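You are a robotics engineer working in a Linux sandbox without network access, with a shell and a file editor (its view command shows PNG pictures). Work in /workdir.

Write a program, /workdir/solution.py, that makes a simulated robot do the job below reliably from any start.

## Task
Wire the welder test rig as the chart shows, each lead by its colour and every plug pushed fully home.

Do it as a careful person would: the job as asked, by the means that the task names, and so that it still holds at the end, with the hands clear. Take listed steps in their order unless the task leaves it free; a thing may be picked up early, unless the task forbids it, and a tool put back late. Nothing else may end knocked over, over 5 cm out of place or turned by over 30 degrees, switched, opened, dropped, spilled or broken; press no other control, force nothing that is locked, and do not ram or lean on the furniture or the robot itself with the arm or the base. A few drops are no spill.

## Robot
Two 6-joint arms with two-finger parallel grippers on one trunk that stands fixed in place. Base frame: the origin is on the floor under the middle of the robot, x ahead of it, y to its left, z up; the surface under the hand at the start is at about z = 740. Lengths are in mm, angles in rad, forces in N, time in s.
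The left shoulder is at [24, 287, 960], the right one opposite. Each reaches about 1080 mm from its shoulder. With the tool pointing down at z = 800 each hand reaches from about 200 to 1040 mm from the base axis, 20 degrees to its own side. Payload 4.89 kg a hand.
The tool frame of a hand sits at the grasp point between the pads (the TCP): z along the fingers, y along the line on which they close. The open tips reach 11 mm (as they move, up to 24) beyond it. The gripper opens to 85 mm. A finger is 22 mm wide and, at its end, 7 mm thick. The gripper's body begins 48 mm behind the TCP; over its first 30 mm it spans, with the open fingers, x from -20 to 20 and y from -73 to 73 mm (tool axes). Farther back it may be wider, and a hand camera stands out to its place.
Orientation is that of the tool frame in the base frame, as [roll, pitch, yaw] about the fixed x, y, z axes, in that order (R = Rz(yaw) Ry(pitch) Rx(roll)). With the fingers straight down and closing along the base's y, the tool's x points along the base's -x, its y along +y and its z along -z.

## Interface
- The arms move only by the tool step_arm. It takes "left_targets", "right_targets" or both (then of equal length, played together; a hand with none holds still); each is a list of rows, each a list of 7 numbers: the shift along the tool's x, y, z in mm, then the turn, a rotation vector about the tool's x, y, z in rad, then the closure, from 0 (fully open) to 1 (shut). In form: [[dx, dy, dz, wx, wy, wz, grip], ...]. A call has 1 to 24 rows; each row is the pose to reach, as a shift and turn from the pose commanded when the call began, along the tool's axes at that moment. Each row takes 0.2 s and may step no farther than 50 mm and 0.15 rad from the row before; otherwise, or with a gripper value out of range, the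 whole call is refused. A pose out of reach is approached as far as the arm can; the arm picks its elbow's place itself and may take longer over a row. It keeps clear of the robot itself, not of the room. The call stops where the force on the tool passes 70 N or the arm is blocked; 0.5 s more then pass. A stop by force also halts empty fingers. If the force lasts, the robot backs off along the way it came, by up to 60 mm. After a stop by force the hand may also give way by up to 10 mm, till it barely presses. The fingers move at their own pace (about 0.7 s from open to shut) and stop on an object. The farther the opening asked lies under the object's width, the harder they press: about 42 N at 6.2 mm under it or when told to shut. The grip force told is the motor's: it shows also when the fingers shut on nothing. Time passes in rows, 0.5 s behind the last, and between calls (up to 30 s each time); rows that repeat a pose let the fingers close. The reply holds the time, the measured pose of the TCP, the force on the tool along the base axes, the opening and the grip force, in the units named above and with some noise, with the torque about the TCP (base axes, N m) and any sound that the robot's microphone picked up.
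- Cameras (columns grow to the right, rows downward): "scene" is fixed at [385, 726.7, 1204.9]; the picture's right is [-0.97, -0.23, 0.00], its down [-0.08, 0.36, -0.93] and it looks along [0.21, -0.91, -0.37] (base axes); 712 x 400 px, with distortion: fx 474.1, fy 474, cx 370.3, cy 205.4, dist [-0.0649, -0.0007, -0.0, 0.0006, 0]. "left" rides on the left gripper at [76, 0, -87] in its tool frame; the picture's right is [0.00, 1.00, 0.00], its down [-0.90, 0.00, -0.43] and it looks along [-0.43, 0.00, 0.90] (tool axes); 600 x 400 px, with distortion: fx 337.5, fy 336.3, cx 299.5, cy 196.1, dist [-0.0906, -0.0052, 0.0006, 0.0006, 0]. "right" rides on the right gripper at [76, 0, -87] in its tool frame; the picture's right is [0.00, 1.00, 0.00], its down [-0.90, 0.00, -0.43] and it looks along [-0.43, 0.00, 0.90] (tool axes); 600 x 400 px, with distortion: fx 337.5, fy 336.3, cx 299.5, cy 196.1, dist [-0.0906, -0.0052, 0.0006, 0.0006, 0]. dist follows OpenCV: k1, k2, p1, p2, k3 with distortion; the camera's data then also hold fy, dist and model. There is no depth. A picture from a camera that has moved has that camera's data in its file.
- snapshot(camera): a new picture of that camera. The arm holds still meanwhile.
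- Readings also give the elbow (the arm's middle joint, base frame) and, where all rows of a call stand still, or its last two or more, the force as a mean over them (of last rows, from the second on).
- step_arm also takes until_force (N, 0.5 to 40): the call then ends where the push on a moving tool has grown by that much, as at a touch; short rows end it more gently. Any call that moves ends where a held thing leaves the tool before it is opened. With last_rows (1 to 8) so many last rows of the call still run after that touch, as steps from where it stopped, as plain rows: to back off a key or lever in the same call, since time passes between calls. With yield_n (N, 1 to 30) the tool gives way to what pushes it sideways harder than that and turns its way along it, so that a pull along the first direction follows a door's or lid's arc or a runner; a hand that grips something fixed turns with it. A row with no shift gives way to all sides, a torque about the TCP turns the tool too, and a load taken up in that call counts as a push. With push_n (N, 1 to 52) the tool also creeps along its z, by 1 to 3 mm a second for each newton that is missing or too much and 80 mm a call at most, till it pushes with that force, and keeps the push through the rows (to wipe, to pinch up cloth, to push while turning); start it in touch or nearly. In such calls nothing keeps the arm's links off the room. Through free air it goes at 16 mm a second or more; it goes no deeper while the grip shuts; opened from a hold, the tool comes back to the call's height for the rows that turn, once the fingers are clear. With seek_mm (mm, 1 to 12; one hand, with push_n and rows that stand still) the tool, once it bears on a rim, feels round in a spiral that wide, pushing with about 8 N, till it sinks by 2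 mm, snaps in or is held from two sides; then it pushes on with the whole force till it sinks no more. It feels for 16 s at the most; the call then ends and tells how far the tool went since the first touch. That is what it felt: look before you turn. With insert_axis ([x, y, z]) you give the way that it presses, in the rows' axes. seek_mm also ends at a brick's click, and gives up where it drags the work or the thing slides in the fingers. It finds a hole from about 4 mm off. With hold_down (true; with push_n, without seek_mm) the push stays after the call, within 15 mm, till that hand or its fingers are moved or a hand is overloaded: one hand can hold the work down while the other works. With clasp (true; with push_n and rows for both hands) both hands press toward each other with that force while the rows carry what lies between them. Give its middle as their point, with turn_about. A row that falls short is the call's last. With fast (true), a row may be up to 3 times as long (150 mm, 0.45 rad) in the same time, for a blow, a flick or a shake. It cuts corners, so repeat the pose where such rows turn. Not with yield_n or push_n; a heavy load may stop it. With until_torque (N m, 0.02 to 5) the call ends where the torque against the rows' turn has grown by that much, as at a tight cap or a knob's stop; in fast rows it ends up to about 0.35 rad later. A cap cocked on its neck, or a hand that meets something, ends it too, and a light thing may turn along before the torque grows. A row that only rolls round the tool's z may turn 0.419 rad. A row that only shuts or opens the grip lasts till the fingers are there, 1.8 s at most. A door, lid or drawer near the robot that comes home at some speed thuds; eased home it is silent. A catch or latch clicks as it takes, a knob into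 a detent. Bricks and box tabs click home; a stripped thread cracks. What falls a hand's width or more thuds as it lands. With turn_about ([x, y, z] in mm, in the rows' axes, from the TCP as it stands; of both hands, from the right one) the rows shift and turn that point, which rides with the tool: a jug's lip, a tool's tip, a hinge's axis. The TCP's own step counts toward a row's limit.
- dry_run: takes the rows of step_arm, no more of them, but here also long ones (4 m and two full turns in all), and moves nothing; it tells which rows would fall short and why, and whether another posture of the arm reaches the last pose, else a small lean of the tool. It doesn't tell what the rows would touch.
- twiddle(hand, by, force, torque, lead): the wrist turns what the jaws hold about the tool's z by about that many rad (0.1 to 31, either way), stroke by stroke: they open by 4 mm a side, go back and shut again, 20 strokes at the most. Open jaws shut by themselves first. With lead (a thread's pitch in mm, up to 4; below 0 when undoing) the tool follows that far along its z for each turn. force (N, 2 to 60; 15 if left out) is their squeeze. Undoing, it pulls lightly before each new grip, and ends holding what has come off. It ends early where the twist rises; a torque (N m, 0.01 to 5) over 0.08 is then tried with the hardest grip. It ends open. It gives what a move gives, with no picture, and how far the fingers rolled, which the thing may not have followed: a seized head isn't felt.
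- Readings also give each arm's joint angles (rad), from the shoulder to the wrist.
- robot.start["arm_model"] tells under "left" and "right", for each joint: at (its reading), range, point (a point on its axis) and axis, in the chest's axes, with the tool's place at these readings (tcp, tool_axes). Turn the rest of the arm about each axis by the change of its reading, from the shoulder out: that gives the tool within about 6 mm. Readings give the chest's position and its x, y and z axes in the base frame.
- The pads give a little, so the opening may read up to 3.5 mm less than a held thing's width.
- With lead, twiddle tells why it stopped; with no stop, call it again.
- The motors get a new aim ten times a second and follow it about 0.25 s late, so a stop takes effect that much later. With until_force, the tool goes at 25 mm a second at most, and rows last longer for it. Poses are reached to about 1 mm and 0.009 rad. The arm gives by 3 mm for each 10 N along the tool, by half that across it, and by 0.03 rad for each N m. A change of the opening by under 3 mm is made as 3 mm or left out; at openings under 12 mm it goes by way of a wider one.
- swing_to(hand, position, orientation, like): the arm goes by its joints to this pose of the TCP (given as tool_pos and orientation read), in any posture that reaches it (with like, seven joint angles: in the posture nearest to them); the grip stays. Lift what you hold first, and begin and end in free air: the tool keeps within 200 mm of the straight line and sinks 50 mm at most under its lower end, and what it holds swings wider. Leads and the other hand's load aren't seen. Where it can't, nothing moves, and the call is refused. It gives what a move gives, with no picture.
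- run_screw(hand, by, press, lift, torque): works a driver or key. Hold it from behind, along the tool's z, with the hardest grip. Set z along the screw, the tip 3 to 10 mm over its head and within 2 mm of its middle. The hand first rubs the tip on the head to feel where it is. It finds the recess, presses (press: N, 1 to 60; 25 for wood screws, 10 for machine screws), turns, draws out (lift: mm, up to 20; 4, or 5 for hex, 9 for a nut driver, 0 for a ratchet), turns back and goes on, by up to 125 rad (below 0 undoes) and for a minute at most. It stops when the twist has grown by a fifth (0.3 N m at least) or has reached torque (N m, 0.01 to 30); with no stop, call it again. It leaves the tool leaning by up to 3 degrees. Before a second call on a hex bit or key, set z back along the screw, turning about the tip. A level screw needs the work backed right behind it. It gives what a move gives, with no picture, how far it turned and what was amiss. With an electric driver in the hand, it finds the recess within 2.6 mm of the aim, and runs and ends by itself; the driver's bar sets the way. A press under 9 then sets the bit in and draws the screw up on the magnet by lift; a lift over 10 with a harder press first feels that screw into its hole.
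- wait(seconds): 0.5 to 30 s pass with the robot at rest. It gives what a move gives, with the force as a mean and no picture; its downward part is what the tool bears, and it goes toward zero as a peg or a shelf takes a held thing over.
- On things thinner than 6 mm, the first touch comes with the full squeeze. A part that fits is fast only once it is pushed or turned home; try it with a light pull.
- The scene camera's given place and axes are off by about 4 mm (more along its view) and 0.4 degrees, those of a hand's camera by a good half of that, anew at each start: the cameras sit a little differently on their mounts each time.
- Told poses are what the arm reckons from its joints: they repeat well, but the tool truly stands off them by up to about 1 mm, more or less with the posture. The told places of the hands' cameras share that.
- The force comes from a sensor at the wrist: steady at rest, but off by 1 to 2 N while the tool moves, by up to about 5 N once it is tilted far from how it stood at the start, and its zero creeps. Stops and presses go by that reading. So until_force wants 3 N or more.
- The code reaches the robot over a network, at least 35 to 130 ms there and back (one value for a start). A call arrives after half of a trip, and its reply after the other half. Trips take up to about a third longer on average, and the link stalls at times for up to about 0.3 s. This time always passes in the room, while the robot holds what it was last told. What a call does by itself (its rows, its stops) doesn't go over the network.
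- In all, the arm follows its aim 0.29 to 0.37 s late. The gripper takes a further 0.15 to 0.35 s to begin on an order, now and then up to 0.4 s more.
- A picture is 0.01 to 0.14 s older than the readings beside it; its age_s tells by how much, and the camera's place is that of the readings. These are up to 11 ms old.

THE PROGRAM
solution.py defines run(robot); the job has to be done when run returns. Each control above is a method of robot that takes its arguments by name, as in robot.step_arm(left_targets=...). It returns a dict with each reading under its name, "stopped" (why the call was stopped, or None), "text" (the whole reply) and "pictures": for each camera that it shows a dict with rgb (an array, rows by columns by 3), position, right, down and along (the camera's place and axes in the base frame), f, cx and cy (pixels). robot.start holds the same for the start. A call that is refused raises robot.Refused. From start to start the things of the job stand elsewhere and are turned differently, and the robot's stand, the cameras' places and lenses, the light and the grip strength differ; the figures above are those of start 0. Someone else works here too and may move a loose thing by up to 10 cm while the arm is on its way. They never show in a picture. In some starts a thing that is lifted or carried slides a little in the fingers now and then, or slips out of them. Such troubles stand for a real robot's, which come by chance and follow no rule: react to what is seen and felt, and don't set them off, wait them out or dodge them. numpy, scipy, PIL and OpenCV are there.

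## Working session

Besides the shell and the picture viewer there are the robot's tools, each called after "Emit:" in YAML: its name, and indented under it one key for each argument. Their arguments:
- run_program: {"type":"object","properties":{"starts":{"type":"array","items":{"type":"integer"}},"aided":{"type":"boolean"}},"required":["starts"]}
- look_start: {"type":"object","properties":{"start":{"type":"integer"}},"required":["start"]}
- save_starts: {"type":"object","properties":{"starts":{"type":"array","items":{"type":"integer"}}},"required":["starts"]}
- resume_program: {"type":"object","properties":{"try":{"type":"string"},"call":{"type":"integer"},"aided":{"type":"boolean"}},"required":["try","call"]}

Start 0 reads:
time_s: 0.0
left_tool_pos: [629.9, 127.0, 1041.8]
left_orientation: [3.142, 0.0, 3.142]
left_contact_force: [0.0, 0.0, 0.0]
left_wrist_torque: [0.0, 0.0, 0.0]
left_gripper_width: 85.2
left_finger_force: 0.0
left_joint angles: [0.264, 0.34, 0.0, 1.426, 1.768, 1.571, 0.264]
left_elbow: [195.1, 375.8, 1361.1]
right_tool_pos: [595.2, -395.9, 1111.4]
right_orientation: [-3.14, 0.0, 3.142]
right_contact_force: [0.0, 0.0, 0.0]
right_wrist_torque: [0.0, 0.0, 0.0]
right_gripper_width: 85.2
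right_finger_force: 0.0
right_joint angles: [-0.208, 0.066, 0.0, 1.583, 1.651, 1.573, -0.208]
right_elbow: [88.9, -419.0, 1384.1]
chest position: [0.1, -0.0, 959.9]
chest axes: [[1.0, -0.0002, 0.0], [0.0002, 1.0, 0.0], [0.0, 0.0, 1.0]]
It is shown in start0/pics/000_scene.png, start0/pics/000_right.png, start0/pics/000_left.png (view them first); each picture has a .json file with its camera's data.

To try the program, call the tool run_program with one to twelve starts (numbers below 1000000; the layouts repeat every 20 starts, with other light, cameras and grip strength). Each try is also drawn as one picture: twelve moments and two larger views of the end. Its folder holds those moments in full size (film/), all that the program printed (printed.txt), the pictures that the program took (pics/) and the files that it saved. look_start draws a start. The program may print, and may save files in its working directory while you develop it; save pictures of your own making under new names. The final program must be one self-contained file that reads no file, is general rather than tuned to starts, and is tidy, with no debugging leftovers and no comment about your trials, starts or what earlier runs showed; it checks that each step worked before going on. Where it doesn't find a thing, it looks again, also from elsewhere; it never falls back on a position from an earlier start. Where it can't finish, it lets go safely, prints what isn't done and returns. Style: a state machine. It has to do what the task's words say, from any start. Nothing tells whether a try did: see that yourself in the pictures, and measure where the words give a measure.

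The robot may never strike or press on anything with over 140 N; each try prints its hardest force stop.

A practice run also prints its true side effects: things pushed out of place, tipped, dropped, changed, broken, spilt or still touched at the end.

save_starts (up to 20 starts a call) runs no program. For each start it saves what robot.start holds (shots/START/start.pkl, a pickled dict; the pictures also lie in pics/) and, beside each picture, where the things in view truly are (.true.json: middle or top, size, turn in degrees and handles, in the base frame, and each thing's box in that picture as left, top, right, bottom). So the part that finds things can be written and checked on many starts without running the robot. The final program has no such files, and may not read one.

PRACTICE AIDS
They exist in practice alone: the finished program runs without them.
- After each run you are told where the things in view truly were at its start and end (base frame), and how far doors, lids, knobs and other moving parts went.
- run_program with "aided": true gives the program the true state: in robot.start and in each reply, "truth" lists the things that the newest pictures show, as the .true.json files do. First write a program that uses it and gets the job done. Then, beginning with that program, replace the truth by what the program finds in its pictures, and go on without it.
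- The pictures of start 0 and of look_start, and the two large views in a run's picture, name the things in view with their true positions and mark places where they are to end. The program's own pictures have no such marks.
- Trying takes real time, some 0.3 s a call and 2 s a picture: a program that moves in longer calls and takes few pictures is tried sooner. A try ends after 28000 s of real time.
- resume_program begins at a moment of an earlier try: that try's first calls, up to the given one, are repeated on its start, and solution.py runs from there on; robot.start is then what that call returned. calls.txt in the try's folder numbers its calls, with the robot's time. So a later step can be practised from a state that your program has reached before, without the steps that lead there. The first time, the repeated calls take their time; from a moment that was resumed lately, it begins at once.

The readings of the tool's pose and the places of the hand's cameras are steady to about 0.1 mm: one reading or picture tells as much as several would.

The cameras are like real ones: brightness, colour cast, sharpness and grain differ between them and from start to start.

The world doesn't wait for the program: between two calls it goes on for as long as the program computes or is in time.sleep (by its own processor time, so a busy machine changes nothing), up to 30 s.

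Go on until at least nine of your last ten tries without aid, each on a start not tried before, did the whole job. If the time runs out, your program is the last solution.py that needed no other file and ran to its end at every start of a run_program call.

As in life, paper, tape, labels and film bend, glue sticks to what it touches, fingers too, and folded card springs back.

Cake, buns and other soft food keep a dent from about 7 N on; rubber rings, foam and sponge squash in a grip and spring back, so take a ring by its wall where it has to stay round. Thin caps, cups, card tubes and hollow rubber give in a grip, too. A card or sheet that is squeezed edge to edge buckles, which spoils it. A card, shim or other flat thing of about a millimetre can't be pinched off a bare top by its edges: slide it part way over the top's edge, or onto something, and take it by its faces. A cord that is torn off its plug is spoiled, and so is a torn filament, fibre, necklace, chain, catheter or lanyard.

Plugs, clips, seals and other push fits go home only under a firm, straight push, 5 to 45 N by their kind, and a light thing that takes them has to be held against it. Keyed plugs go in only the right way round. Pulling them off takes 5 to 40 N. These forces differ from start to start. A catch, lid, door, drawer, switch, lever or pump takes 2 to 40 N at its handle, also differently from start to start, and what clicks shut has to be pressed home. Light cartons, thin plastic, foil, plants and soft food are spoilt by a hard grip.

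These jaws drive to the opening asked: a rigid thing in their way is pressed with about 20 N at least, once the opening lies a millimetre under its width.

```bash
cd /workdir; ls -laR . | head -50; cat start0/pics/*.json; nproc; python3 -c "import numpy, scipy, cv2, PIL; print(numpy.__version__, scipy.__version__, cv2.__version__)"; python3 --version
```

```text
.:
total 16
drwxr-xr-x  4 agent agent 4096 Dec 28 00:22 .
drwxr-xr-x 22 root  root  4096 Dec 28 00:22 ..
drwxr-xr-x  2 agent agent 4096 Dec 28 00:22 pics
drwxr-xr-x  3 agent agent 4096 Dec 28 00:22 start0

./pics:
total 8
drwxr-xr-x 2 agent agent 4096 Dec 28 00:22 .
drwxr-xr-x 4 agent agent 4096 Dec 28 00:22 ..

./start0:
total 12
drwxr-xr-x 3 agent agent 4096 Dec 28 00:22 .
drwxr-xr-x 4 agent agent 4096 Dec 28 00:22 ..
drwxr-xr-x 2 agent agent 4096 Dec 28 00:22 pics

./start0/pics:
total 1176
drwxr-xr-x 2 agent agent   4096 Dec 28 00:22 .
drwxr-xr-x 3 agent agent   4096 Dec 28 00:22 ..
-rw-r--r-- 1 agent agent    274 Jan  1  1970 000_left.json
-rw-r--r-- 1 agent agent 364488 Jan  1  1970 000_left.png
-rw-r--r-- 1 agent agent    274 Jan  1  1970 000_right.json
-rw-r--r-- 1 agent agent 373985 Jan  1  1970 000_right.png
-rw-r--r-- 1 agent agent    273 Jan  1  1970 000_scene.json
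-rw-r--r-- 1 agent agent 441819 Jan  1  1970 000_scene.png
{"position": [554.4, 129.9, 1127.7], "right": [0.0004, 1.0, -0.0001], "down": [0.9025, -0.0003, 0.4305], "along": [0.4305, -0.0002, -0.9025], "f": 337.5, "cx": 299.5, "cy": 196.1, "fy": 336.3, "dist": [-0.0906, -0.0052, 0.0006, 0.0006, 0], "model": "radial", "age_s": 0.043}{"position": [518.8, -395.7, 1197.5], "right": [0.0001, 1.0, -0.0017], "down": [0.9025, 0.0005, 0.4308], "along": [0.4308, -0.0015, -0.9025], "f": 337.5, "cx": 299.5, "cy": 196.1, "fy": 336.3, "dist": [-0.0906, -0.0052, 0.0006, 0.0006, 0], "model": "radial", "age_s": 0.045}{"position": [385.0, 726.7, 1204.9], "right": [-0.9732, -0.2301, 0.0], "down": [-0.0844, 0.3569, -0.9303], "along": [0.2141, -0.9054, -0.3667], "f": 474.1, "cx": 370.3, "cy": 205.4, "fy": 474.0, "dist": [-0.0649, -0.0007, -0.0, 0.0006, 0], "model": "radial", "age_s": 0.05}2
2.3.5 1.16.1 4.12.0
Python 3.13.15
```

View /workdir/start0/pics/000_scene.png

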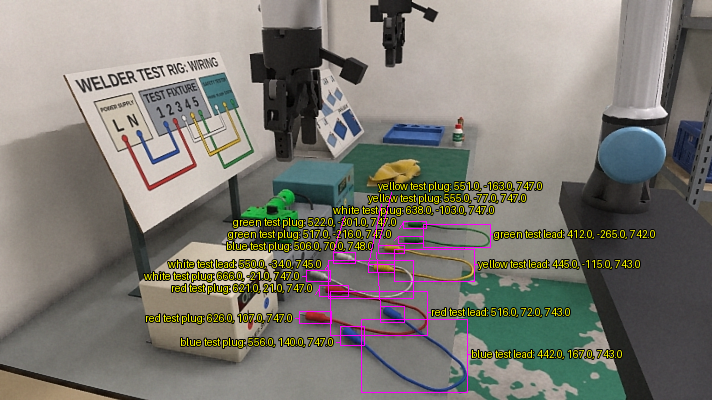

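View /workdir/start0/pics/000_right.png

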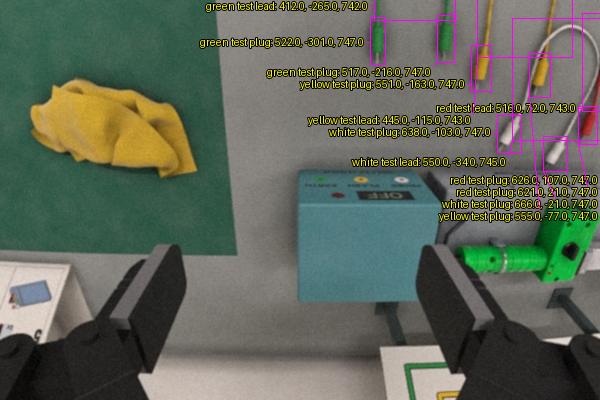

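View /workdir/start0/pics/000_left.png

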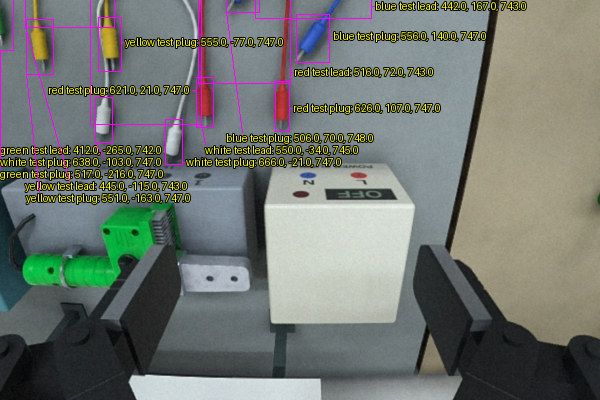

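Emit:
save_starts:
  starts: [0,1,2,3,4,5,6,7,8,9,10,11,12,13,14,15,16,17,18,19]

```text
shots/0: start.pkl, pics/000_scene.true.json, pics/000_right.true.json, pics/000_left.true.json
shots/1: start.pkl, pics/000_scene.true.json, pics/000_right.true.json, pics/000_left.true.json
shots/2: start.pkl, pics/000_scene.true.json, pics/000_right.true.json, pics/000_left.true.json
shots/3: start.pkl, pics/000_scene.true.json, pics/000_right.true.json, pics/000_left.true.json
shots/4: start.pkl, pics/000_scene.true.json, pics/000_right.true.json, pics/000_left.true.json
shots/5: start.pkl, pics/000_scene.true.json, pics/000_right.true.json, pics/000_left.true.json
shots/6: start.pkl, pics/000_scene.true.json, pics/000_right.true.json, pics/000_left.true.json
shots/7: start.pkl, pics/000_scene.true.json, pics/000_right.true.json, pics/000_left.true.json
shots/8: start.pkl, pics/000_scene.true.json, pics/000_right.true.json, pics/000_left.true.json
shots/9: start.pkl, pics/000_scene.true.json, pics/000_right.true.json, pics/000_left.true.json
shots/10: start.pkl, pics/000_scene.true.json, pics/000_right.true.json, pics/000_left.true.json
shots/11: start.pkl, pics/000_scene.true.json, pics/000_right.true.json, pics/000_left.true.json
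shots/12: start.pkl, pics/000_scene.true.json, pics/000_right.true.json, pics/000_left.true.json
shots/13: start.pkl, pics/000_scene.true.json, pics/000_right.true.json, pics/000_left.true.json
shots/14: start.pkl, pics/000_scene.true.json, pics/000_right.true.json, pics/000_left.true.json
shots/15: start.pkl, pics/000_scene.true.json, pics/000_right.true.json, pics/000_left.true.json
shots/16: start.pkl, pics/000_scene.true.json, pics/000_right.true.json, pics/000_left.true.json
shots/17: start.pkl, pics/000_scene.true.json, pics/000_right.true.json, pics/000_left.true.json
shots/18: start.pkl, pics/000_scene.true.json, pics/000_right.true.json, pics/000_left.true.json
shots/19: start.pkl, pics/000_scene.true.json, pics/000_right.true.json, pics/000_left.true.json
```

Emit:
look_start:
  start: 1

```text
time_s: 0.0
left_tool_pos: [537.4, 159.5, 1070.7]
left_orientation: [3.141, 0.0, 3.141]
left_contact_force: [0.0, 0.0, 0.0]
left_wrist_torque: [0.0, 0.0, 0.0]
left_gripper_width: 85.2
left_finger_force: 0.2
left_joint angles: [0.25, 0.098, 0.0, 1.655, 1.751, 1.571, 0.251]
left_elbow: [97.9, 403.0, 1383.1]
right_tool_pos: [506.5, -241.4, 1142.8]
right_orientation: [-3.141, -0.002, -3.14]
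right_contact_force: [0.0, 0.0, 0.0]
right_wrist_torque: [0.0, 0.0, 0.0]
right_gripper_width: 85.2
right_finger_force: 0.0
right_joint angles: [0.099, -0.07, 0.0, 1.639, 1.567, 1.571, 0.098]
right_elbow: [29.1, -416.0, 1383.9]
chest position: [0.0, -0.0, 960.0]
chest axes: [[1.0, -0.0002, 0.0], [0.0002, 1.0, 0.0], [0.0, 0.0, 1.0]]
pictures: runs/002_start1/pics/000_scene.png, runs/002_start1/pics/000_right.png, runs/002_start1/pics/000_left.png
```

```bash
cd /workdir; ls shots/0 shots/0/pics; cat shots/0/pics/000_scene.true.json; echo; python3 -c "
import pickle
d=pickle.load(open('shots/0/start.pkl','rb'))
for k,v in d.items():
    if k=='pictures':
        for c,p in v.items(): print(c,{a:(b.shape if a=='rgb' else b) for a,b in p.items()})
    else: print(k,repr(v))
"
```

```text
shots/0:
pics
start.pkl

shots/0/pics:
000_left.json
000_left.png
000_left.true.json
000_right.json
000_right.png
000_right.true.json
000_scene.json
000_scene.png
000_scene.true.json
{"time_s": 0.0, "things": [{"name": "red test lead", "centre": [516.0, 72.0, 743.0], "corners": [[601.0, 109.0, 747.0], [462.0, 101.0, 742.0], [458.0, 48.0, 742.0], [595.0, 23.0, 747.0]], "top_z": 747.0, "box": [330, 291, 427, 335]}, {"name": "red test plug", "centre": [626.0, 107.0, 747.0], "size": [15.0, 15.0, 55.0], "yaw": -94.0, "tilt": 90, "foot_top_z": [740.0, 755.0], "box": [299, 311, 331, 323]}, {"name": "red test plug", "centre": [621.0, 21.0, 747.0], "size": [15.0, 15.0, 55.0], "yaw": -94.0, "tilt": 90, "foot_top_z": [740.0, 755.0], "box": [319, 285, 348, 296]}, {"name": "blue test lead", "centre": [442.0, 167.0, 743.0], "corners": [[535.0, 154.0, 747.0], [412.0, 222.0, 742.0], [379.0, 178.0, 741.0], [485.0, 84.0, 748.0]], "top_z": 748.0, "box": [361, 319, 467, 392]}, {"name": "blue test plug", "centre":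 [556.0, 140.0, 747.0], "size": [15.0, 15.0, 55.0], "yaw": -125.0, "tilt": 90, "foot_top_z": [740.0, 755.0], "box": [340, 326, 364, 345]}, {"name": "blue test plug", "centre": [506.0, 70.0, 748.0], "size": [15.0, 15.0, 55.0], "yaw": -125.0, "tilt": 89, "foot_top_z": [740.0, 756.0], "box": [380, 306, 404, 322]}, {"name": "green test lead", "centre": [412.0, -265.0, 742.0], "corners": [[497.0, -303.0, 747.0], [492.0, -217.0, 747.0], [358.0, -239.0, 739.0], [359.0, -300.0, 739.0]], "top_z": 747.0, "box": [423, 224, 490, 247]}, {"name": "green test plug", "centre": [517.0, -216.0, 747.0], "size": [15.0, 15.0, 55.0], "yaw": -87.0, "tilt": 90, "foot_top_z": [740.0, 755.0], "box": [398, 236, 423, 243]}, {"name": "green test plug", "centre": [522.0, -301.0, 747.0], "size": [15.0, 15.0, 55.0], "yaw": -87.0, "tilt": 90, "foot_top_z": [739.0, 755.0], "box": [403, 221, 426, 228]}, {"name": "white test lead", "centre": [550.0, -34.0, 745.0], "corners": [[642.0, -13.0, 747.0], [520.0, 13.0, 742.0], [492.0, -56.0, 748.0], [614.0, -94.0, 747.0]], "top_z": 749.0, "box": [328, 260, 413, 298]}, {"name": "white test plug", "centre": [666.0, -21.0, 747.0], "size": [15.0, 15.0, 55.0], "yaw": -109.0, "tilt": 90, "foot_top_z": [740.0, 755.0], "box": [306, 270, 330, 281]}, {"name": "white test plug", "centre": [638.0, -103.0, 747.0], "size": [15.0, 15.0, 55.0], "yaw": -109.0, "tilt": 90, "foot_top_z": [740.0, 755.0], "box": [333, 252, 355, 263]}, {"name": "yellow test lead", "centre": [445.0, -115.0, 743.0], "corners": [[529.0, -75.0, 747.0], [402.0, -78.0, 742.0], [389.0, -144.0, 742.0], [525.0, -161.0, 747.0]], "top_z": 747.0, "box": [394, 249, 474, 281]}, {"name": "yellow test plug", "centre": [555.0, -77.0, 747.0], "size": [15.0, 15.0, 55.0], "yaw": -93.0, "tilt": 90, "foot_top_z": [740.0, 755.0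], "box": [368, 264, 394, 272]}, {"name": "yellow test plug", "centre": [551.0, -163.0, 747.0], "size": [15.0, 15.0, 55.0], "yaw": -93.0, "tilt": 90, "foot_top_z": [740.0, 755.0], "box": [378, 245, 404, 253]}]}
stopped None
text 'time_s: 0.0\nleft_tool_pos: [629.9, 127.0, 1041.8]\nleft_orientation: [3.142, 0.0, 3.142]\nleft_contact_force: [0.0, 0.0, 0.0]\nleft_wrist_torque: [0.0, 0.0, 0.0]\nleft_gripper_width: 85.2\nleft_finger_force: 0.0\nleft_joint angles: [0.264, 0.34, 0.0, 1.426, 1.768, 1.571, 0.264]\nleft_elbow: [195.1, 375.8, 1361.1]\nright_tool_pos: [595.2, -395.9, 1111.4]\nright_orientation: [-3.14, 0.0, 3.142]\nright_contact_force: [0.0, 0.0, 0.0]\nright_wrist_torque: [0.0, 0.0, 0.0]\nright_gripper_width: 85.2\nright_finger_force: 0.0\nright_joint angles: [-0.208, 0.066, 0.0, 1.583, 1.651, 1.573, -0.208]\nright_elbow: [88.9, -419.0, 1384.1]\nchest position: [0.1, -0.0, 959.9]\nchest axes: [[1.0, -0.0002, 0.0], [0.0002, 1.0, 0.0], [0.0, 0.0, 1.0]]'
time_s 0.0
left_tool_pos [629.9, 127.0, 1041.8]
left_orientation [3.142, 0.0, 3.142]
left_contact_force [0.0, 0.0, 0.0]
left_wrist_torque [0.0, 0.0, 0.0]
left_gripper_width 85.2
left_finger_force 0.0
left_joint angles [0.264, 0.34, 0.0, 1.426, 1.768, 1.571, 0.264]
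left_elbow [195.1, 375.8, 1361.1]
right_tool_pos [595.2, -395.9, 1111.4]
right_orientation [-3.14, 0.0, 3.142]
right_contact_force [0.0, 0.0, 0.0]
right_wrist_torque [0.0, 0.0, 0.0]
right_gripper_width 85.2
right_finger_force 0.0
right_joint angles [-0.208, 0.066, 0.0, 1.583, 1.651, 1.573, -0.208]
right_elbow [88.9, -419.0, 1384.1]
chest position [0.1, -0.0, 959.9]
chest axes [[1.0, -0.0002, 0.0], [0.0002, 1.0, 0.0], [0.0, 0.0, 1.0]]
scene {'position': array([ 385. ,  726.7, 1204.9]), 'right': array([-0.9732, -0.2301,  0.    ]), 'down': array([-0.0844,  0.3569, -0.9303]), 'along': array([ 0.2141, -0.9054, -0.3667]), 'f': 474.1, 'cx': 370.3, 'cy': 205.4, 'fy': 474.0, 'dist': array([-0.0649, -0.0007, -0.    ,  0.0006,  0.    ]), 'model': 'radial', 'age_s': 0.05, 'rgb': (400, 712, 3)}
right {'position': array([ 518.8, -395.7, 1197.5]), 'right': array([ 1.0e-04,  1.0e+00, -1.7e-03]), 'down': array([9.025e-01, 5.000e-04, 4.308e-01]), 'along': array([ 0.4308, -0.0015, -0.9025]), 'f': 337.5, 'cx': 299.5, 'cy': 196.1, 'fy': 336.3, 'dist': array([-0.0906, -0.0052,  0.0006,  0.0006,  0.    ]), 'model': 'radial', 'age_s': 0.045, 'rgb': (400, 600, 3)}
left {'position': array([ 554.4,  129.9, 1127.7]), 'right': array([ 4.e-04,  1.e+00, -1.e-04]), 'down': array([ 9.025e-01, -3.000e-04,  4.305e-01]), 'along': array([ 4.305e-01, -2.000e-04, -9.025e-01]), 'f': 337.5, 'cx': 299.5, 'cy': 196.1, 'fy': 336.3, 'dist': array([-0.0906, -0.0052,  0.0006,  0.0006,  0.    ]), 'model': 'radial', 'age_s': 0.043, 'rgb': (400, 600, 3)}
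arm_model {'left': {'at': [0.26407, 0.34086, 0.0, 1.42681, 1.76767, 1.57045, 0.26424], 'range': [[-2.96706, 2.96706], [-1.65806, 1.95477], [0.0, 0.0], [0.03491, 2.86234], [-1.15192, 4.76475], [-2.96706, 2.96706], [-3.05433, 3.05433]], 'point': [[60.0, 420.0, 0.0], [24.0, 286.8, 0.0], [24.0, 286.8, 0.0], [195.3, 376.2, 400.5], [566.4, 275.8, 323.9], [533.3, 153.2, 323.9], [629.8, 127.1, 223.9]], 'axis': [[0.0, 0.0, -1.0], [0.261, 0.9653, 0.0], [0.0, 0.0, 0.0], [0.261, 0.9653, 0.0], [-0.261, -0.9653, 0.0], [0.9653, -0.261, 0.0], [0.0001, 0.0004, 1.0]], 'slides': [False, False, False, False, False, False, False], 'tcp': [629.8, 127.1, 81.8], 'tool_axes': [[-1.0, -0.0002, 0.0001], [-0.0002, 1.0, -0.0004], [-0.0001, -0.0004, -1.0]]}, 'right': {'at': [-0.207, 0.0658, 0.0, 1.58371, 1.65021, 1.57237, -0.20717], 'range': [[-2.96706, 2.96706], [-1.65806, 1.95477], [0.0, 0.0], [0.03491, 2.86234], [-1.15192, 4.76475], [-2.96706, 2.96706], [-3.05433, 3.05433]], 'point': [[60.0, -420.0, 0.0], [88.4, -284.9, 0.0], [88.4, -284.9, 0.0], [88.8, -418.9, 424.1], [471.2, -499.2, 393.3], [497.3, -374.9, 393.3], [595.2, -395.7, 293.4]], 'axis': [[0.0, 0.0, 1.0], [0.2056, 0.9786, 0.0], [0.0, 0.0, 0.0], [0.2056, 0.9786, 0.0], [-0.2056, -0.9786, 0.0], [-0.9786, 0.2056, -0.0008], [0.0005, -0.0016, -1.0]], 'slides': [False, False, False, False, False, False, False], 'tcp': [595.3, -395.9, 151.3], 'tool_axes': [[-1.0, -0.0001, -0.0005], [-0.0001, 1.0, -0.0016], [0.0005, -0.0016, -1.0]]}}
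```

```bash
cd /workdir; mkdir -p tmp; python3 -c "
import cv2,numpy as np
for part in range(2):
  ims=[cv2.imread(f'shots/{i}/pics/000_scene.png') for i in range(part*10,part*10+10)]
  for i,im in enumerate(ims): cv2.putText(im,str(part*10+i),(5,25),0,1,(0,0,255),2)
  rows=[np.hstack(ims[j:j+2]) for j in range(0,10,2)]
  cv2.imwrite(f'tmp/scenes{part}.png',np.vstack(rows))
"
```

```text
(no output)
```

View /workdir/tmp/scenes0.png

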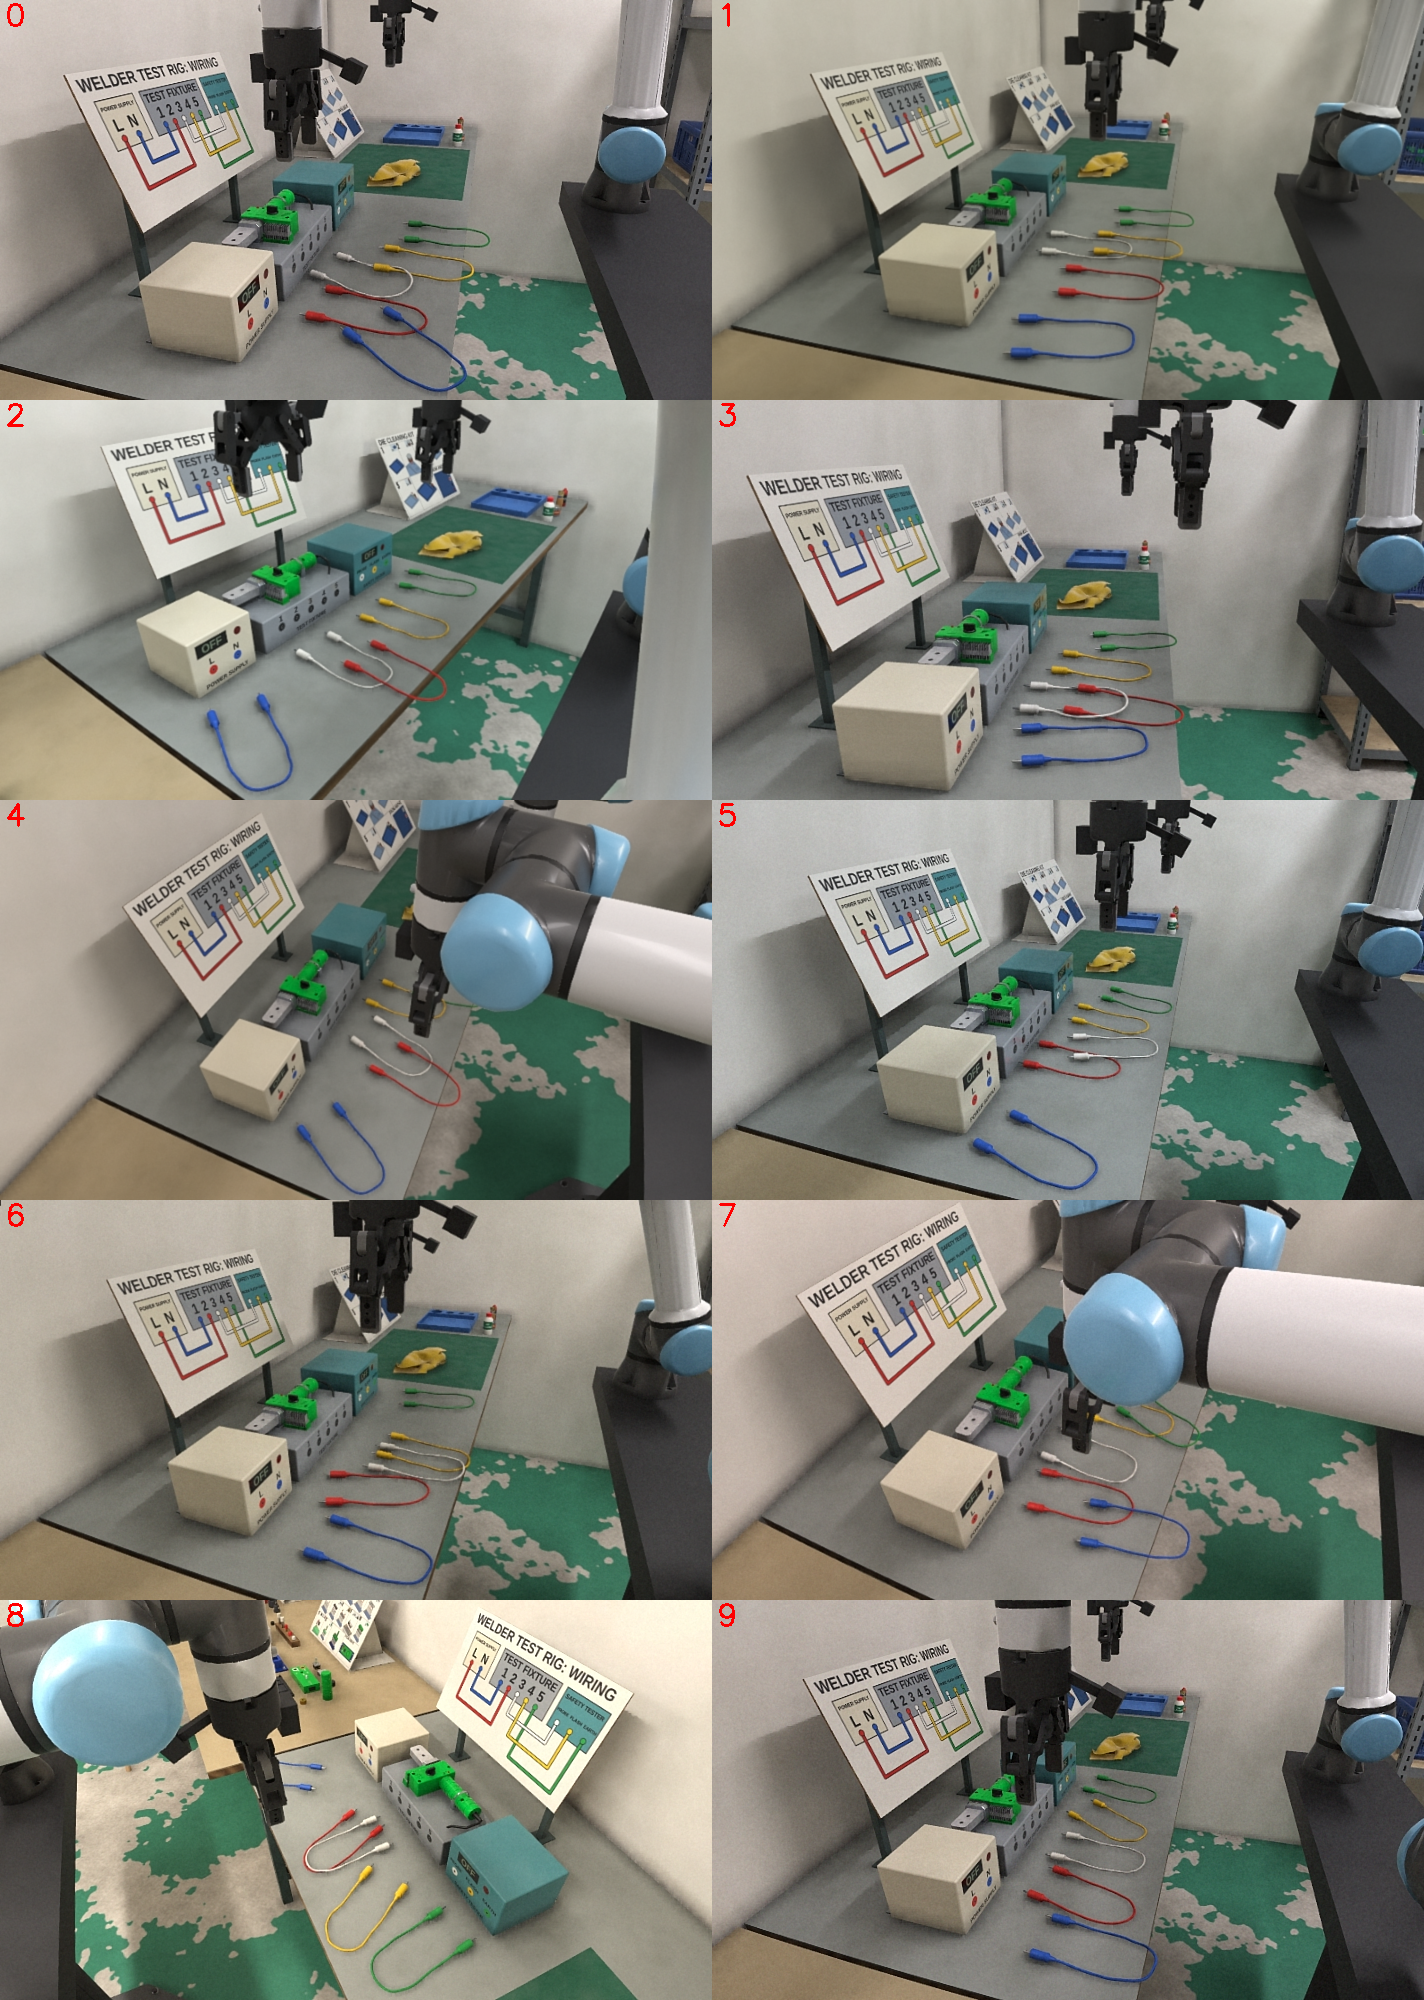

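View /workdir/tmp/scenes1.png

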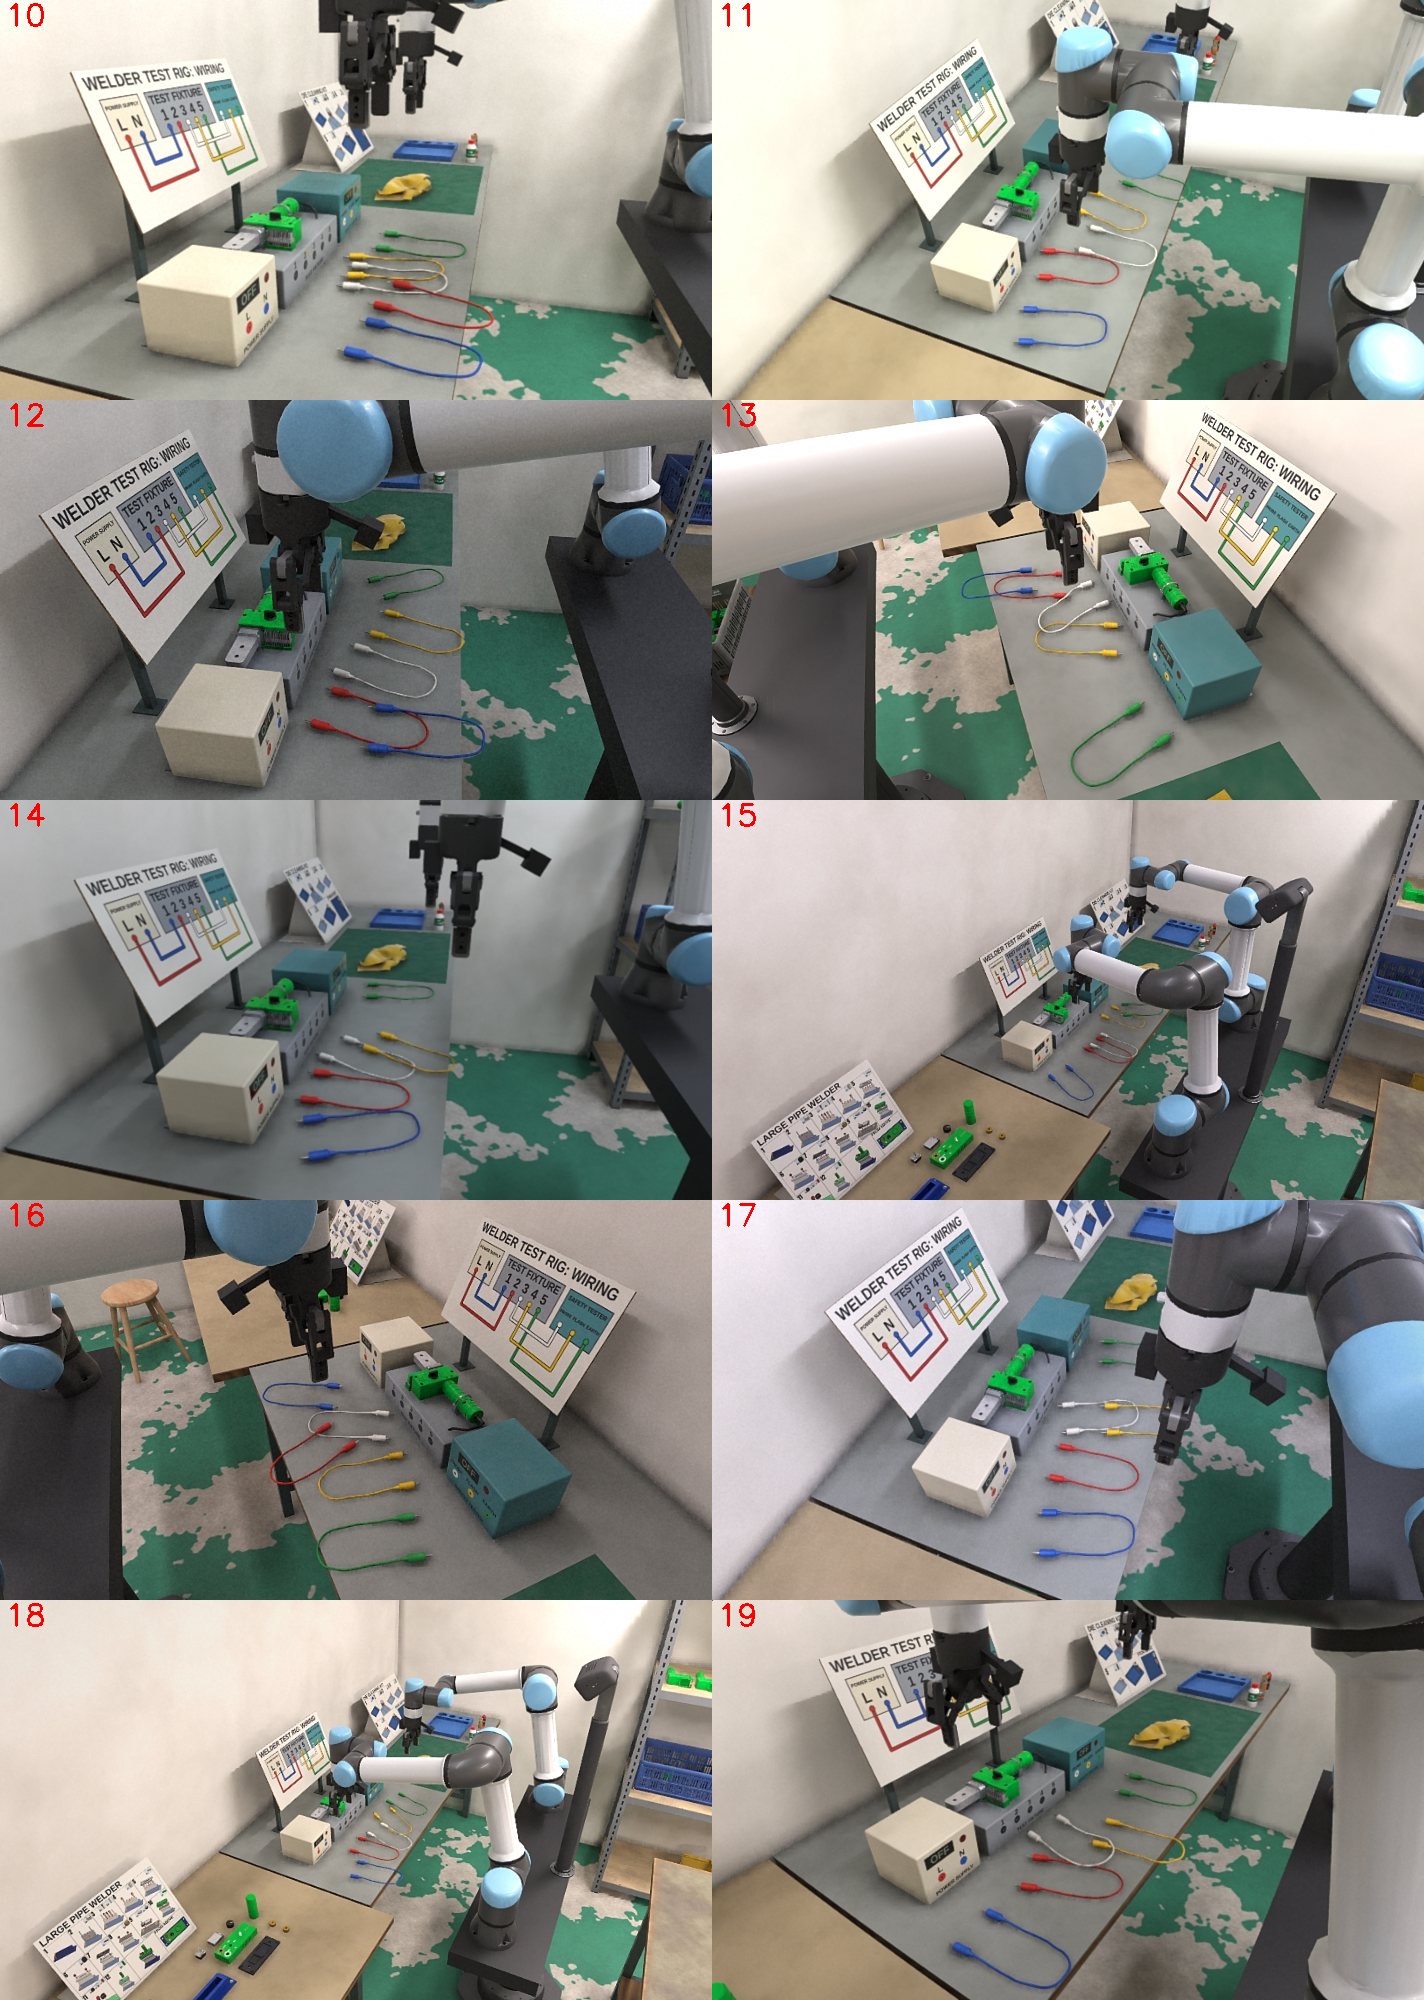

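```bash
cd /workdir; python3 -c "
import json,pickle
for i in range(20):
    d=pickle.load(open(f'shots/{i}/start.pkl','rb'))
    seen={}
    for c in ['scene','left','right']:
        t=json.load(open(f'shots/{i}/pics/000_{c}.true.json'))
        for th in t['things']:
            seen[(th['name'],tuple(th['centre']))]=th
    print(i,'L',d['left_tool_pos'],'R',d['right_tool_pos'], d['chest position'], d['pictures']['left']['f'],d['pictures']['left']['rgb'].shape,d['pictures']['right']['f'])
    print('   ',' '.join(f\"{k[0].split()[0][:2]}{[int(x) for x in k[1]]}/{int(v['yaw'])}\" for k,v in seen.items() if 'plug' in k[0]))
    print('   ',[k for k in seen if 'plug' not in k[0] and 'lead' not in k[0]])
"; python3 -c "
import cv2,numpy as np
ims=[cv2.imread(f'shots/{i}/pics/000_left.png') for i in range(12)]
for i,im in enumerate(ims): cv2.putText(im,str(i),(5,25),0,1,(0,0,255),2)
rows=[np.hstack(ims[j:j+3]) for j in range(0,12,3)]
cv2.imwrite(f'tmp/lefts.png',np.vstack(rows))
"
```

```text
0 L [629.9, 127.0, 1041.8] R [595.2, -395.9, 1111.4] [0.1, -0.0, 959.9] 337.5 (400, 600, 3) 337.5
    re[626, 107, 747]/-94 re[621, 21, 747]/-94 bl[556, 140, 747]/-125 bl[506, 70, 748]/-125 gr[517, -216, 747]/-87 gr[522, -301, 747]/-87 wh[666, -21, 747]/-109 wh[638, -103, 747]/-109 ye[555, -77, 747]/-93 ye[551, -163, 747]/-93
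    []
1 L [537.4, 159.5, 1070.7] R [506.5, -241.4, 1142.8] [0.0, -0.0, 960.0] 337.5 (400, 600, 3) 337.5
    re[613, 102, 747]/-84 re[622, 16, 747]/-84 bl[638, 279, 747]/-78 bl[656, 195, 747]/-78 gr[552, -227, 747]/-79 gr[568, -310, 747]/-79 wh[691, -42, 747]/-87 wh[696, -128, 747]/-87 ye[583, -66, 748]/-86 ye[590, -152, 747]/-85
    []
2 L [552.4, 92.5, 1124.1] R [513.7, -321.5, 1060.0] [0.0, -0.0, 959.9] 337.5 (400, 600, 3) 337.5
    re[528, -41, 748]/-94 re[526, -127, 747]/-94 bl[631, 204, 747]/-117 bl[592, 127, 747]/-117 gr[619, -390, 747]/-76 gr[640, -473, 747]/-76 wh[629, -17, 747]/-96 wh[620, -102, 747]/-96 ye[606, -202, 747]/-87 ye[612, -287, 747]/-87
    []
3 L [518.2, 213.4, 1099.9] R [607.1, -381.3, 1080.3] [-0.0, 0.1, 960.0] 337.5 (400, 600, 3) 337.5
    re[669, 12, 747]/-98 re[657, -72, 747]/-98 bl[705, 159, 747]/-76 bl[726, 76, 747]/-76 gr[637, -274, 747]/-72 gr[663, -356, 747]/-72 wh[743, 16, 747]/-89 wh[745, -70, 747]/-89 ye[720, -143, 747]/-95 ye[712, -229, 747]/-95
    [('cotton wiping cloth', (723.0, -673.0, 758.0))]
4 L [572.1, 202.9, 1107.1] R [521.3, -204.3, 1065.9] [-0.1, -0.0, 960.0] 337.5 (400, 600, 3) 337.5
    re[701, 86, 747]/-100 re[666, 0, 748]/-104 bl[777, 282, 747]/-120 bl[734, 207, 747]/-120 gr[693, -182, 747]/-86 gr[699, -268, 747]/-86 wh[774, 26, 747]/-109 wh[748, -56, 747]/-107 ye[791, -106, 747]/-98 ye[779, -191, 747]/-98
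    []
5 L [583.7, 163.3, 1088.9] R [548.3, -279.6, 1106.5] [0.0, -0.0, 960.1] 337.5 (400, 600, 3) 337.5
    re[766, 65, 747]/-92 re[763, -21, 747]/-92 bl[753, 305, 747]/-108 bl[727, 223, 747]/-108 gr[685, -300, 747]/-107 gr[675, -369, 747]/-108 wh[676, 8, 748]/-72 wh[702, -74, 747]/-73 ye[726, -151, 747]/-99 ye[732, -232, 747]/-100
    []
6 L [523.8, 310.8, 1125.1] R [664.1, -186.9, 1051.4] [-0.1, -0.1, 960.1] 337.5 (400, 600, 3) 337.5
    re[654, 209, 747]/-71 re[682, 127, 747]/-71 bl[630, 339, 747]/-94 bl[624, 253, 747]/-94 gr[636, -233, 747]/-76 gr[656, -316, 747]/-76 wh[620, 79, 747]/-87 wh[624, -7, 747]/-88 ye[620, 28, 747]/-93 ye[615, -58, 747]/-93
    []
7 L [637.1, 215.7, 1071.8] R [552.0, -298.5, 1077.6] [-0.2, -0.1, 960.0] 337.5 (400, 600, 3) 337.5
    re[774, 157, 747]/-81 re[786, 72, 747]/-81 bl[654, 188, 747]/-79 bl[670, 104, 748]/-79 gr[710, -157, 747]/-113 gr[684, -234, 747]/-113 wh[807, 34, 747]/-94 wh[800, -52, 747]/-94 ye[768, -112, 747]/-90 ye[768, -198, 747]/-90
    []
8 L [584.9, 198.4, 1081.1] R [557.2, -263.4, 1130.3] [-0.0, -0.0, 960.2] 337.5 (400, 600, 3) 337.5
    re[781, 14, 747]/-66 re[817, -63, 747]/-67 bl[775, 221, 747]/-129 bl[721, 153, 747]/-129 gr[823, -310, 747]/-81 gr[835, -395, 747]/-81 wh[818, -25, 747]/-85 wh[807, -113, 747]/-87 ye[744, -160, 747]/-58 ye[789, -234, 747]/-58
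    []
9 L [587.7, 349.0, 1057.9] R [644.3, -254.5, 1103.1] [-0.0, 0.0, 960.0] 337.5 (400, 600, 3) 337.5
    re[668, 212, 747]/-103 re[649, 128, 747]/-103 bl[610, 343, 747]/-94 bl[604, 258, 747]/-94 gr[691, -233, 747]/-101 gr[674, -317, 747]/-101 wh[669, 85, 747]/-94 wh[663, -1, 747]/-94 ye[688, -90, 747]/-119 ye[645, -165, 747]/-119
    [('knurled nut', (650.0, 665.0, 746.0))]
10 L [612.2, 209.4, 1100.1] R [653.5, -316.8, 1039.1] [0.0, -0.1, 960.2] 337.5 (400, 600, 3) 337.5
    re[639, 25, 747]/-100 re[624, -59, 748]/-101 bl[646, 164, 747]/-96 bl[638, 79, 747]/-96 gr[694, -212, 747]/-89 gr[696, -298, 747]/-89 wh[711, -30, 747]/-83 wh[720, -116, 747]/-83 ye[715, -73, 747]/-76 ye[737, -156, 747]/-76
    []
11 L [588.8, 360.4, 1120.0] R [534.8, -169.8, 1133.7] [-0.2, -0.1, 960.1] 337.5 (400, 600, 3) 337.5
    re[732, 249, 747]/-72 re[758, 167, 747]/-72 bl[698, 431, 747]/-71 bl[725, 350, 747]/-71 gr[654, -161, 747]/-98 gr[642, -246, 747]/-98 wh[674, 135, 747]/-90 wh[675, 49, 747]/-90 ye[741, -3, 747]/-100 ye[727, -88, 747]/-100
    []
12 L [621.4, 229.0, 1048.2] R [671.9, -332.4, 1055.7] [0.1, 0.2, 960.1] 337.5 (400, 600, 3) 337.5
    re[640, 152, 747]/-102 re[622, 68, 747]/-102 bl[536, 188, 747]/-88 bl[537, 97, 747]/-90 gr[567, -270, 747]/-56 gr[615, -341, 747]/-56 wh[629, 17, 747]/-108 wh[602, -65, 747]/-108 ye[577, -114, 747]/-105 ye[555, -197, 747]/-105
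    [('cotton wiping cloth', (623.0, -623.0, 758.0))]
13 L [517.3, 370.9, 1081.8] R [548.5, -115.1, 1093.8] [0.1, 0.0, 959.9] 337.5 (400, 600, 3) 337.5
    re[649, 257, 747]/-108 re[622, 175, 747]/-108 bl[563, 305, 747]/-102 bl[545, 222, 748]/-101 gr[663, -194, 747]/-73 gr[688, -276, 747]/-73 wh[698, 195, 747]/-81 wh[712, 111, 747]/-81 ye[705, 35, 747]/-113 ye[672, -44, 747]/-113
    []
14 L [552.1, 95.2, 1069.7] R [614.1, -315.3, 1038.1] [-0.1, 0.0, 960.0] 337.5 (400, 600, 3) 337.5
    re[792, 63, 747]/-88 re[795, -22, 747]/-88 bl[736, 191, 747]/-66 bl[771, 112, 747]/-66 gr[766, -403, 747]/-80 gr[780, -488, 747]/-80 wh[801, -80, 747]/-109 wh[769, -161, 747]/-110 ye[718, -131, 747]/-113 ye[691, -194, 747]/-111
    []
15 L [548.7, 115.3, 1085.6] R [585.9, -419.1, 1126.1] [0.1, -0.1, 960.1] 337.5 (400, 600, 3) 337.5
    re[578, 10, 747]/-95 re[571, -76, 747]/-95 bl[616, 228, 747]/-112 bl[584, 149, 747]/-112 gr[548, -295, 747]/-57 gr[595, -367, 747]/-57 wh[570, -24, 747]/-90 wh[568, -110, 747]/-91 ye[629, -232, 747]/-94 ye[624, -318, 747]/-94
    [('cotton wiping cloth', (623.0, -673.0, 758.0))]
16 L [667.9, 283.5, 1038.0] R [525.9, -192.6, 1120.8] [-0.1, 0.0, 960.0] 337.5 (400, 600, 3) 337.5
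    re[613, 56, 747]/-69 re[643, -24, 747]/-69 bl[687, 199, 747]/-122 bl[642, 125, 747]/-122 gr[672, -244, 747]/-105 gr[650, -327, 747]/-105 wh[759, 47, 747]/-120 wh[715, -27, 747]/-120 ye[724, -91, 747]/-101 ye[708, -176, 747]/-101
    [('knurled nut', (700.0, 615.0, 746.0))]
17 L [526.7, 352.1, 1141.4] R [528.1, -189.3, 1043.0] [-0.1, -0.0, 960.0] 337.5 (400, 600, 3) 337.5
    re[748, 248, 747]/-82 re[759, 163, 747]/-82 bl[700, 411, 747]/-70 bl[730, 330, 747]/-70 gr[761, -153, 747]/-73 gr[785, -236, 747]/-73 wh[762, 113, 747]/-61 wh[803, 38, 747]/-61 ye[670, 84, 747]/-69 ye[701, 5, 748]/-70
    []
18 L [668.2, 305.8, 1042.4] R [629.3, -221.9, 1039.8] [0.1, 0.1, 960.0] 337.5 (400, 600, 3) 337.5
    re[695, 191, 747]/-85 re[703, 106, 747]/-85 bl[619, 325, 747]/-79 bl[635, 241, 747]/-79 gr[719, -200, 747]/-107 gr[694, -282, 747]/-107 wh[685, 60, 747]/-106 wh[662, -24, 748]/-107 ye[723, -73, 747]/-121 ye[678, -146, 747]/-122
    []
19 L [627.1, 173.1, 1070.1] R [625.7, -365.5, 1068.6] [0.1, -0.1, 960.1] 337.5 (400, 600, 3) 337.5
    re[569, 148, 747]/-67 re[602, 69, 747]/-67 bl[571, 323, 747]/-86 bl[577, 237, 747]/-86 gr[574, -246, 747]/-79 gr[590, -330, 747]/-79 wh[656, 18, 747]/-101 wh[639, -66, 747]/-101 ye[521, -36, 747]/-78 ye[539, -120, 747]/-78
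    [('cotton wiping cloth', (623.0, -623.0, 758.0))]
```

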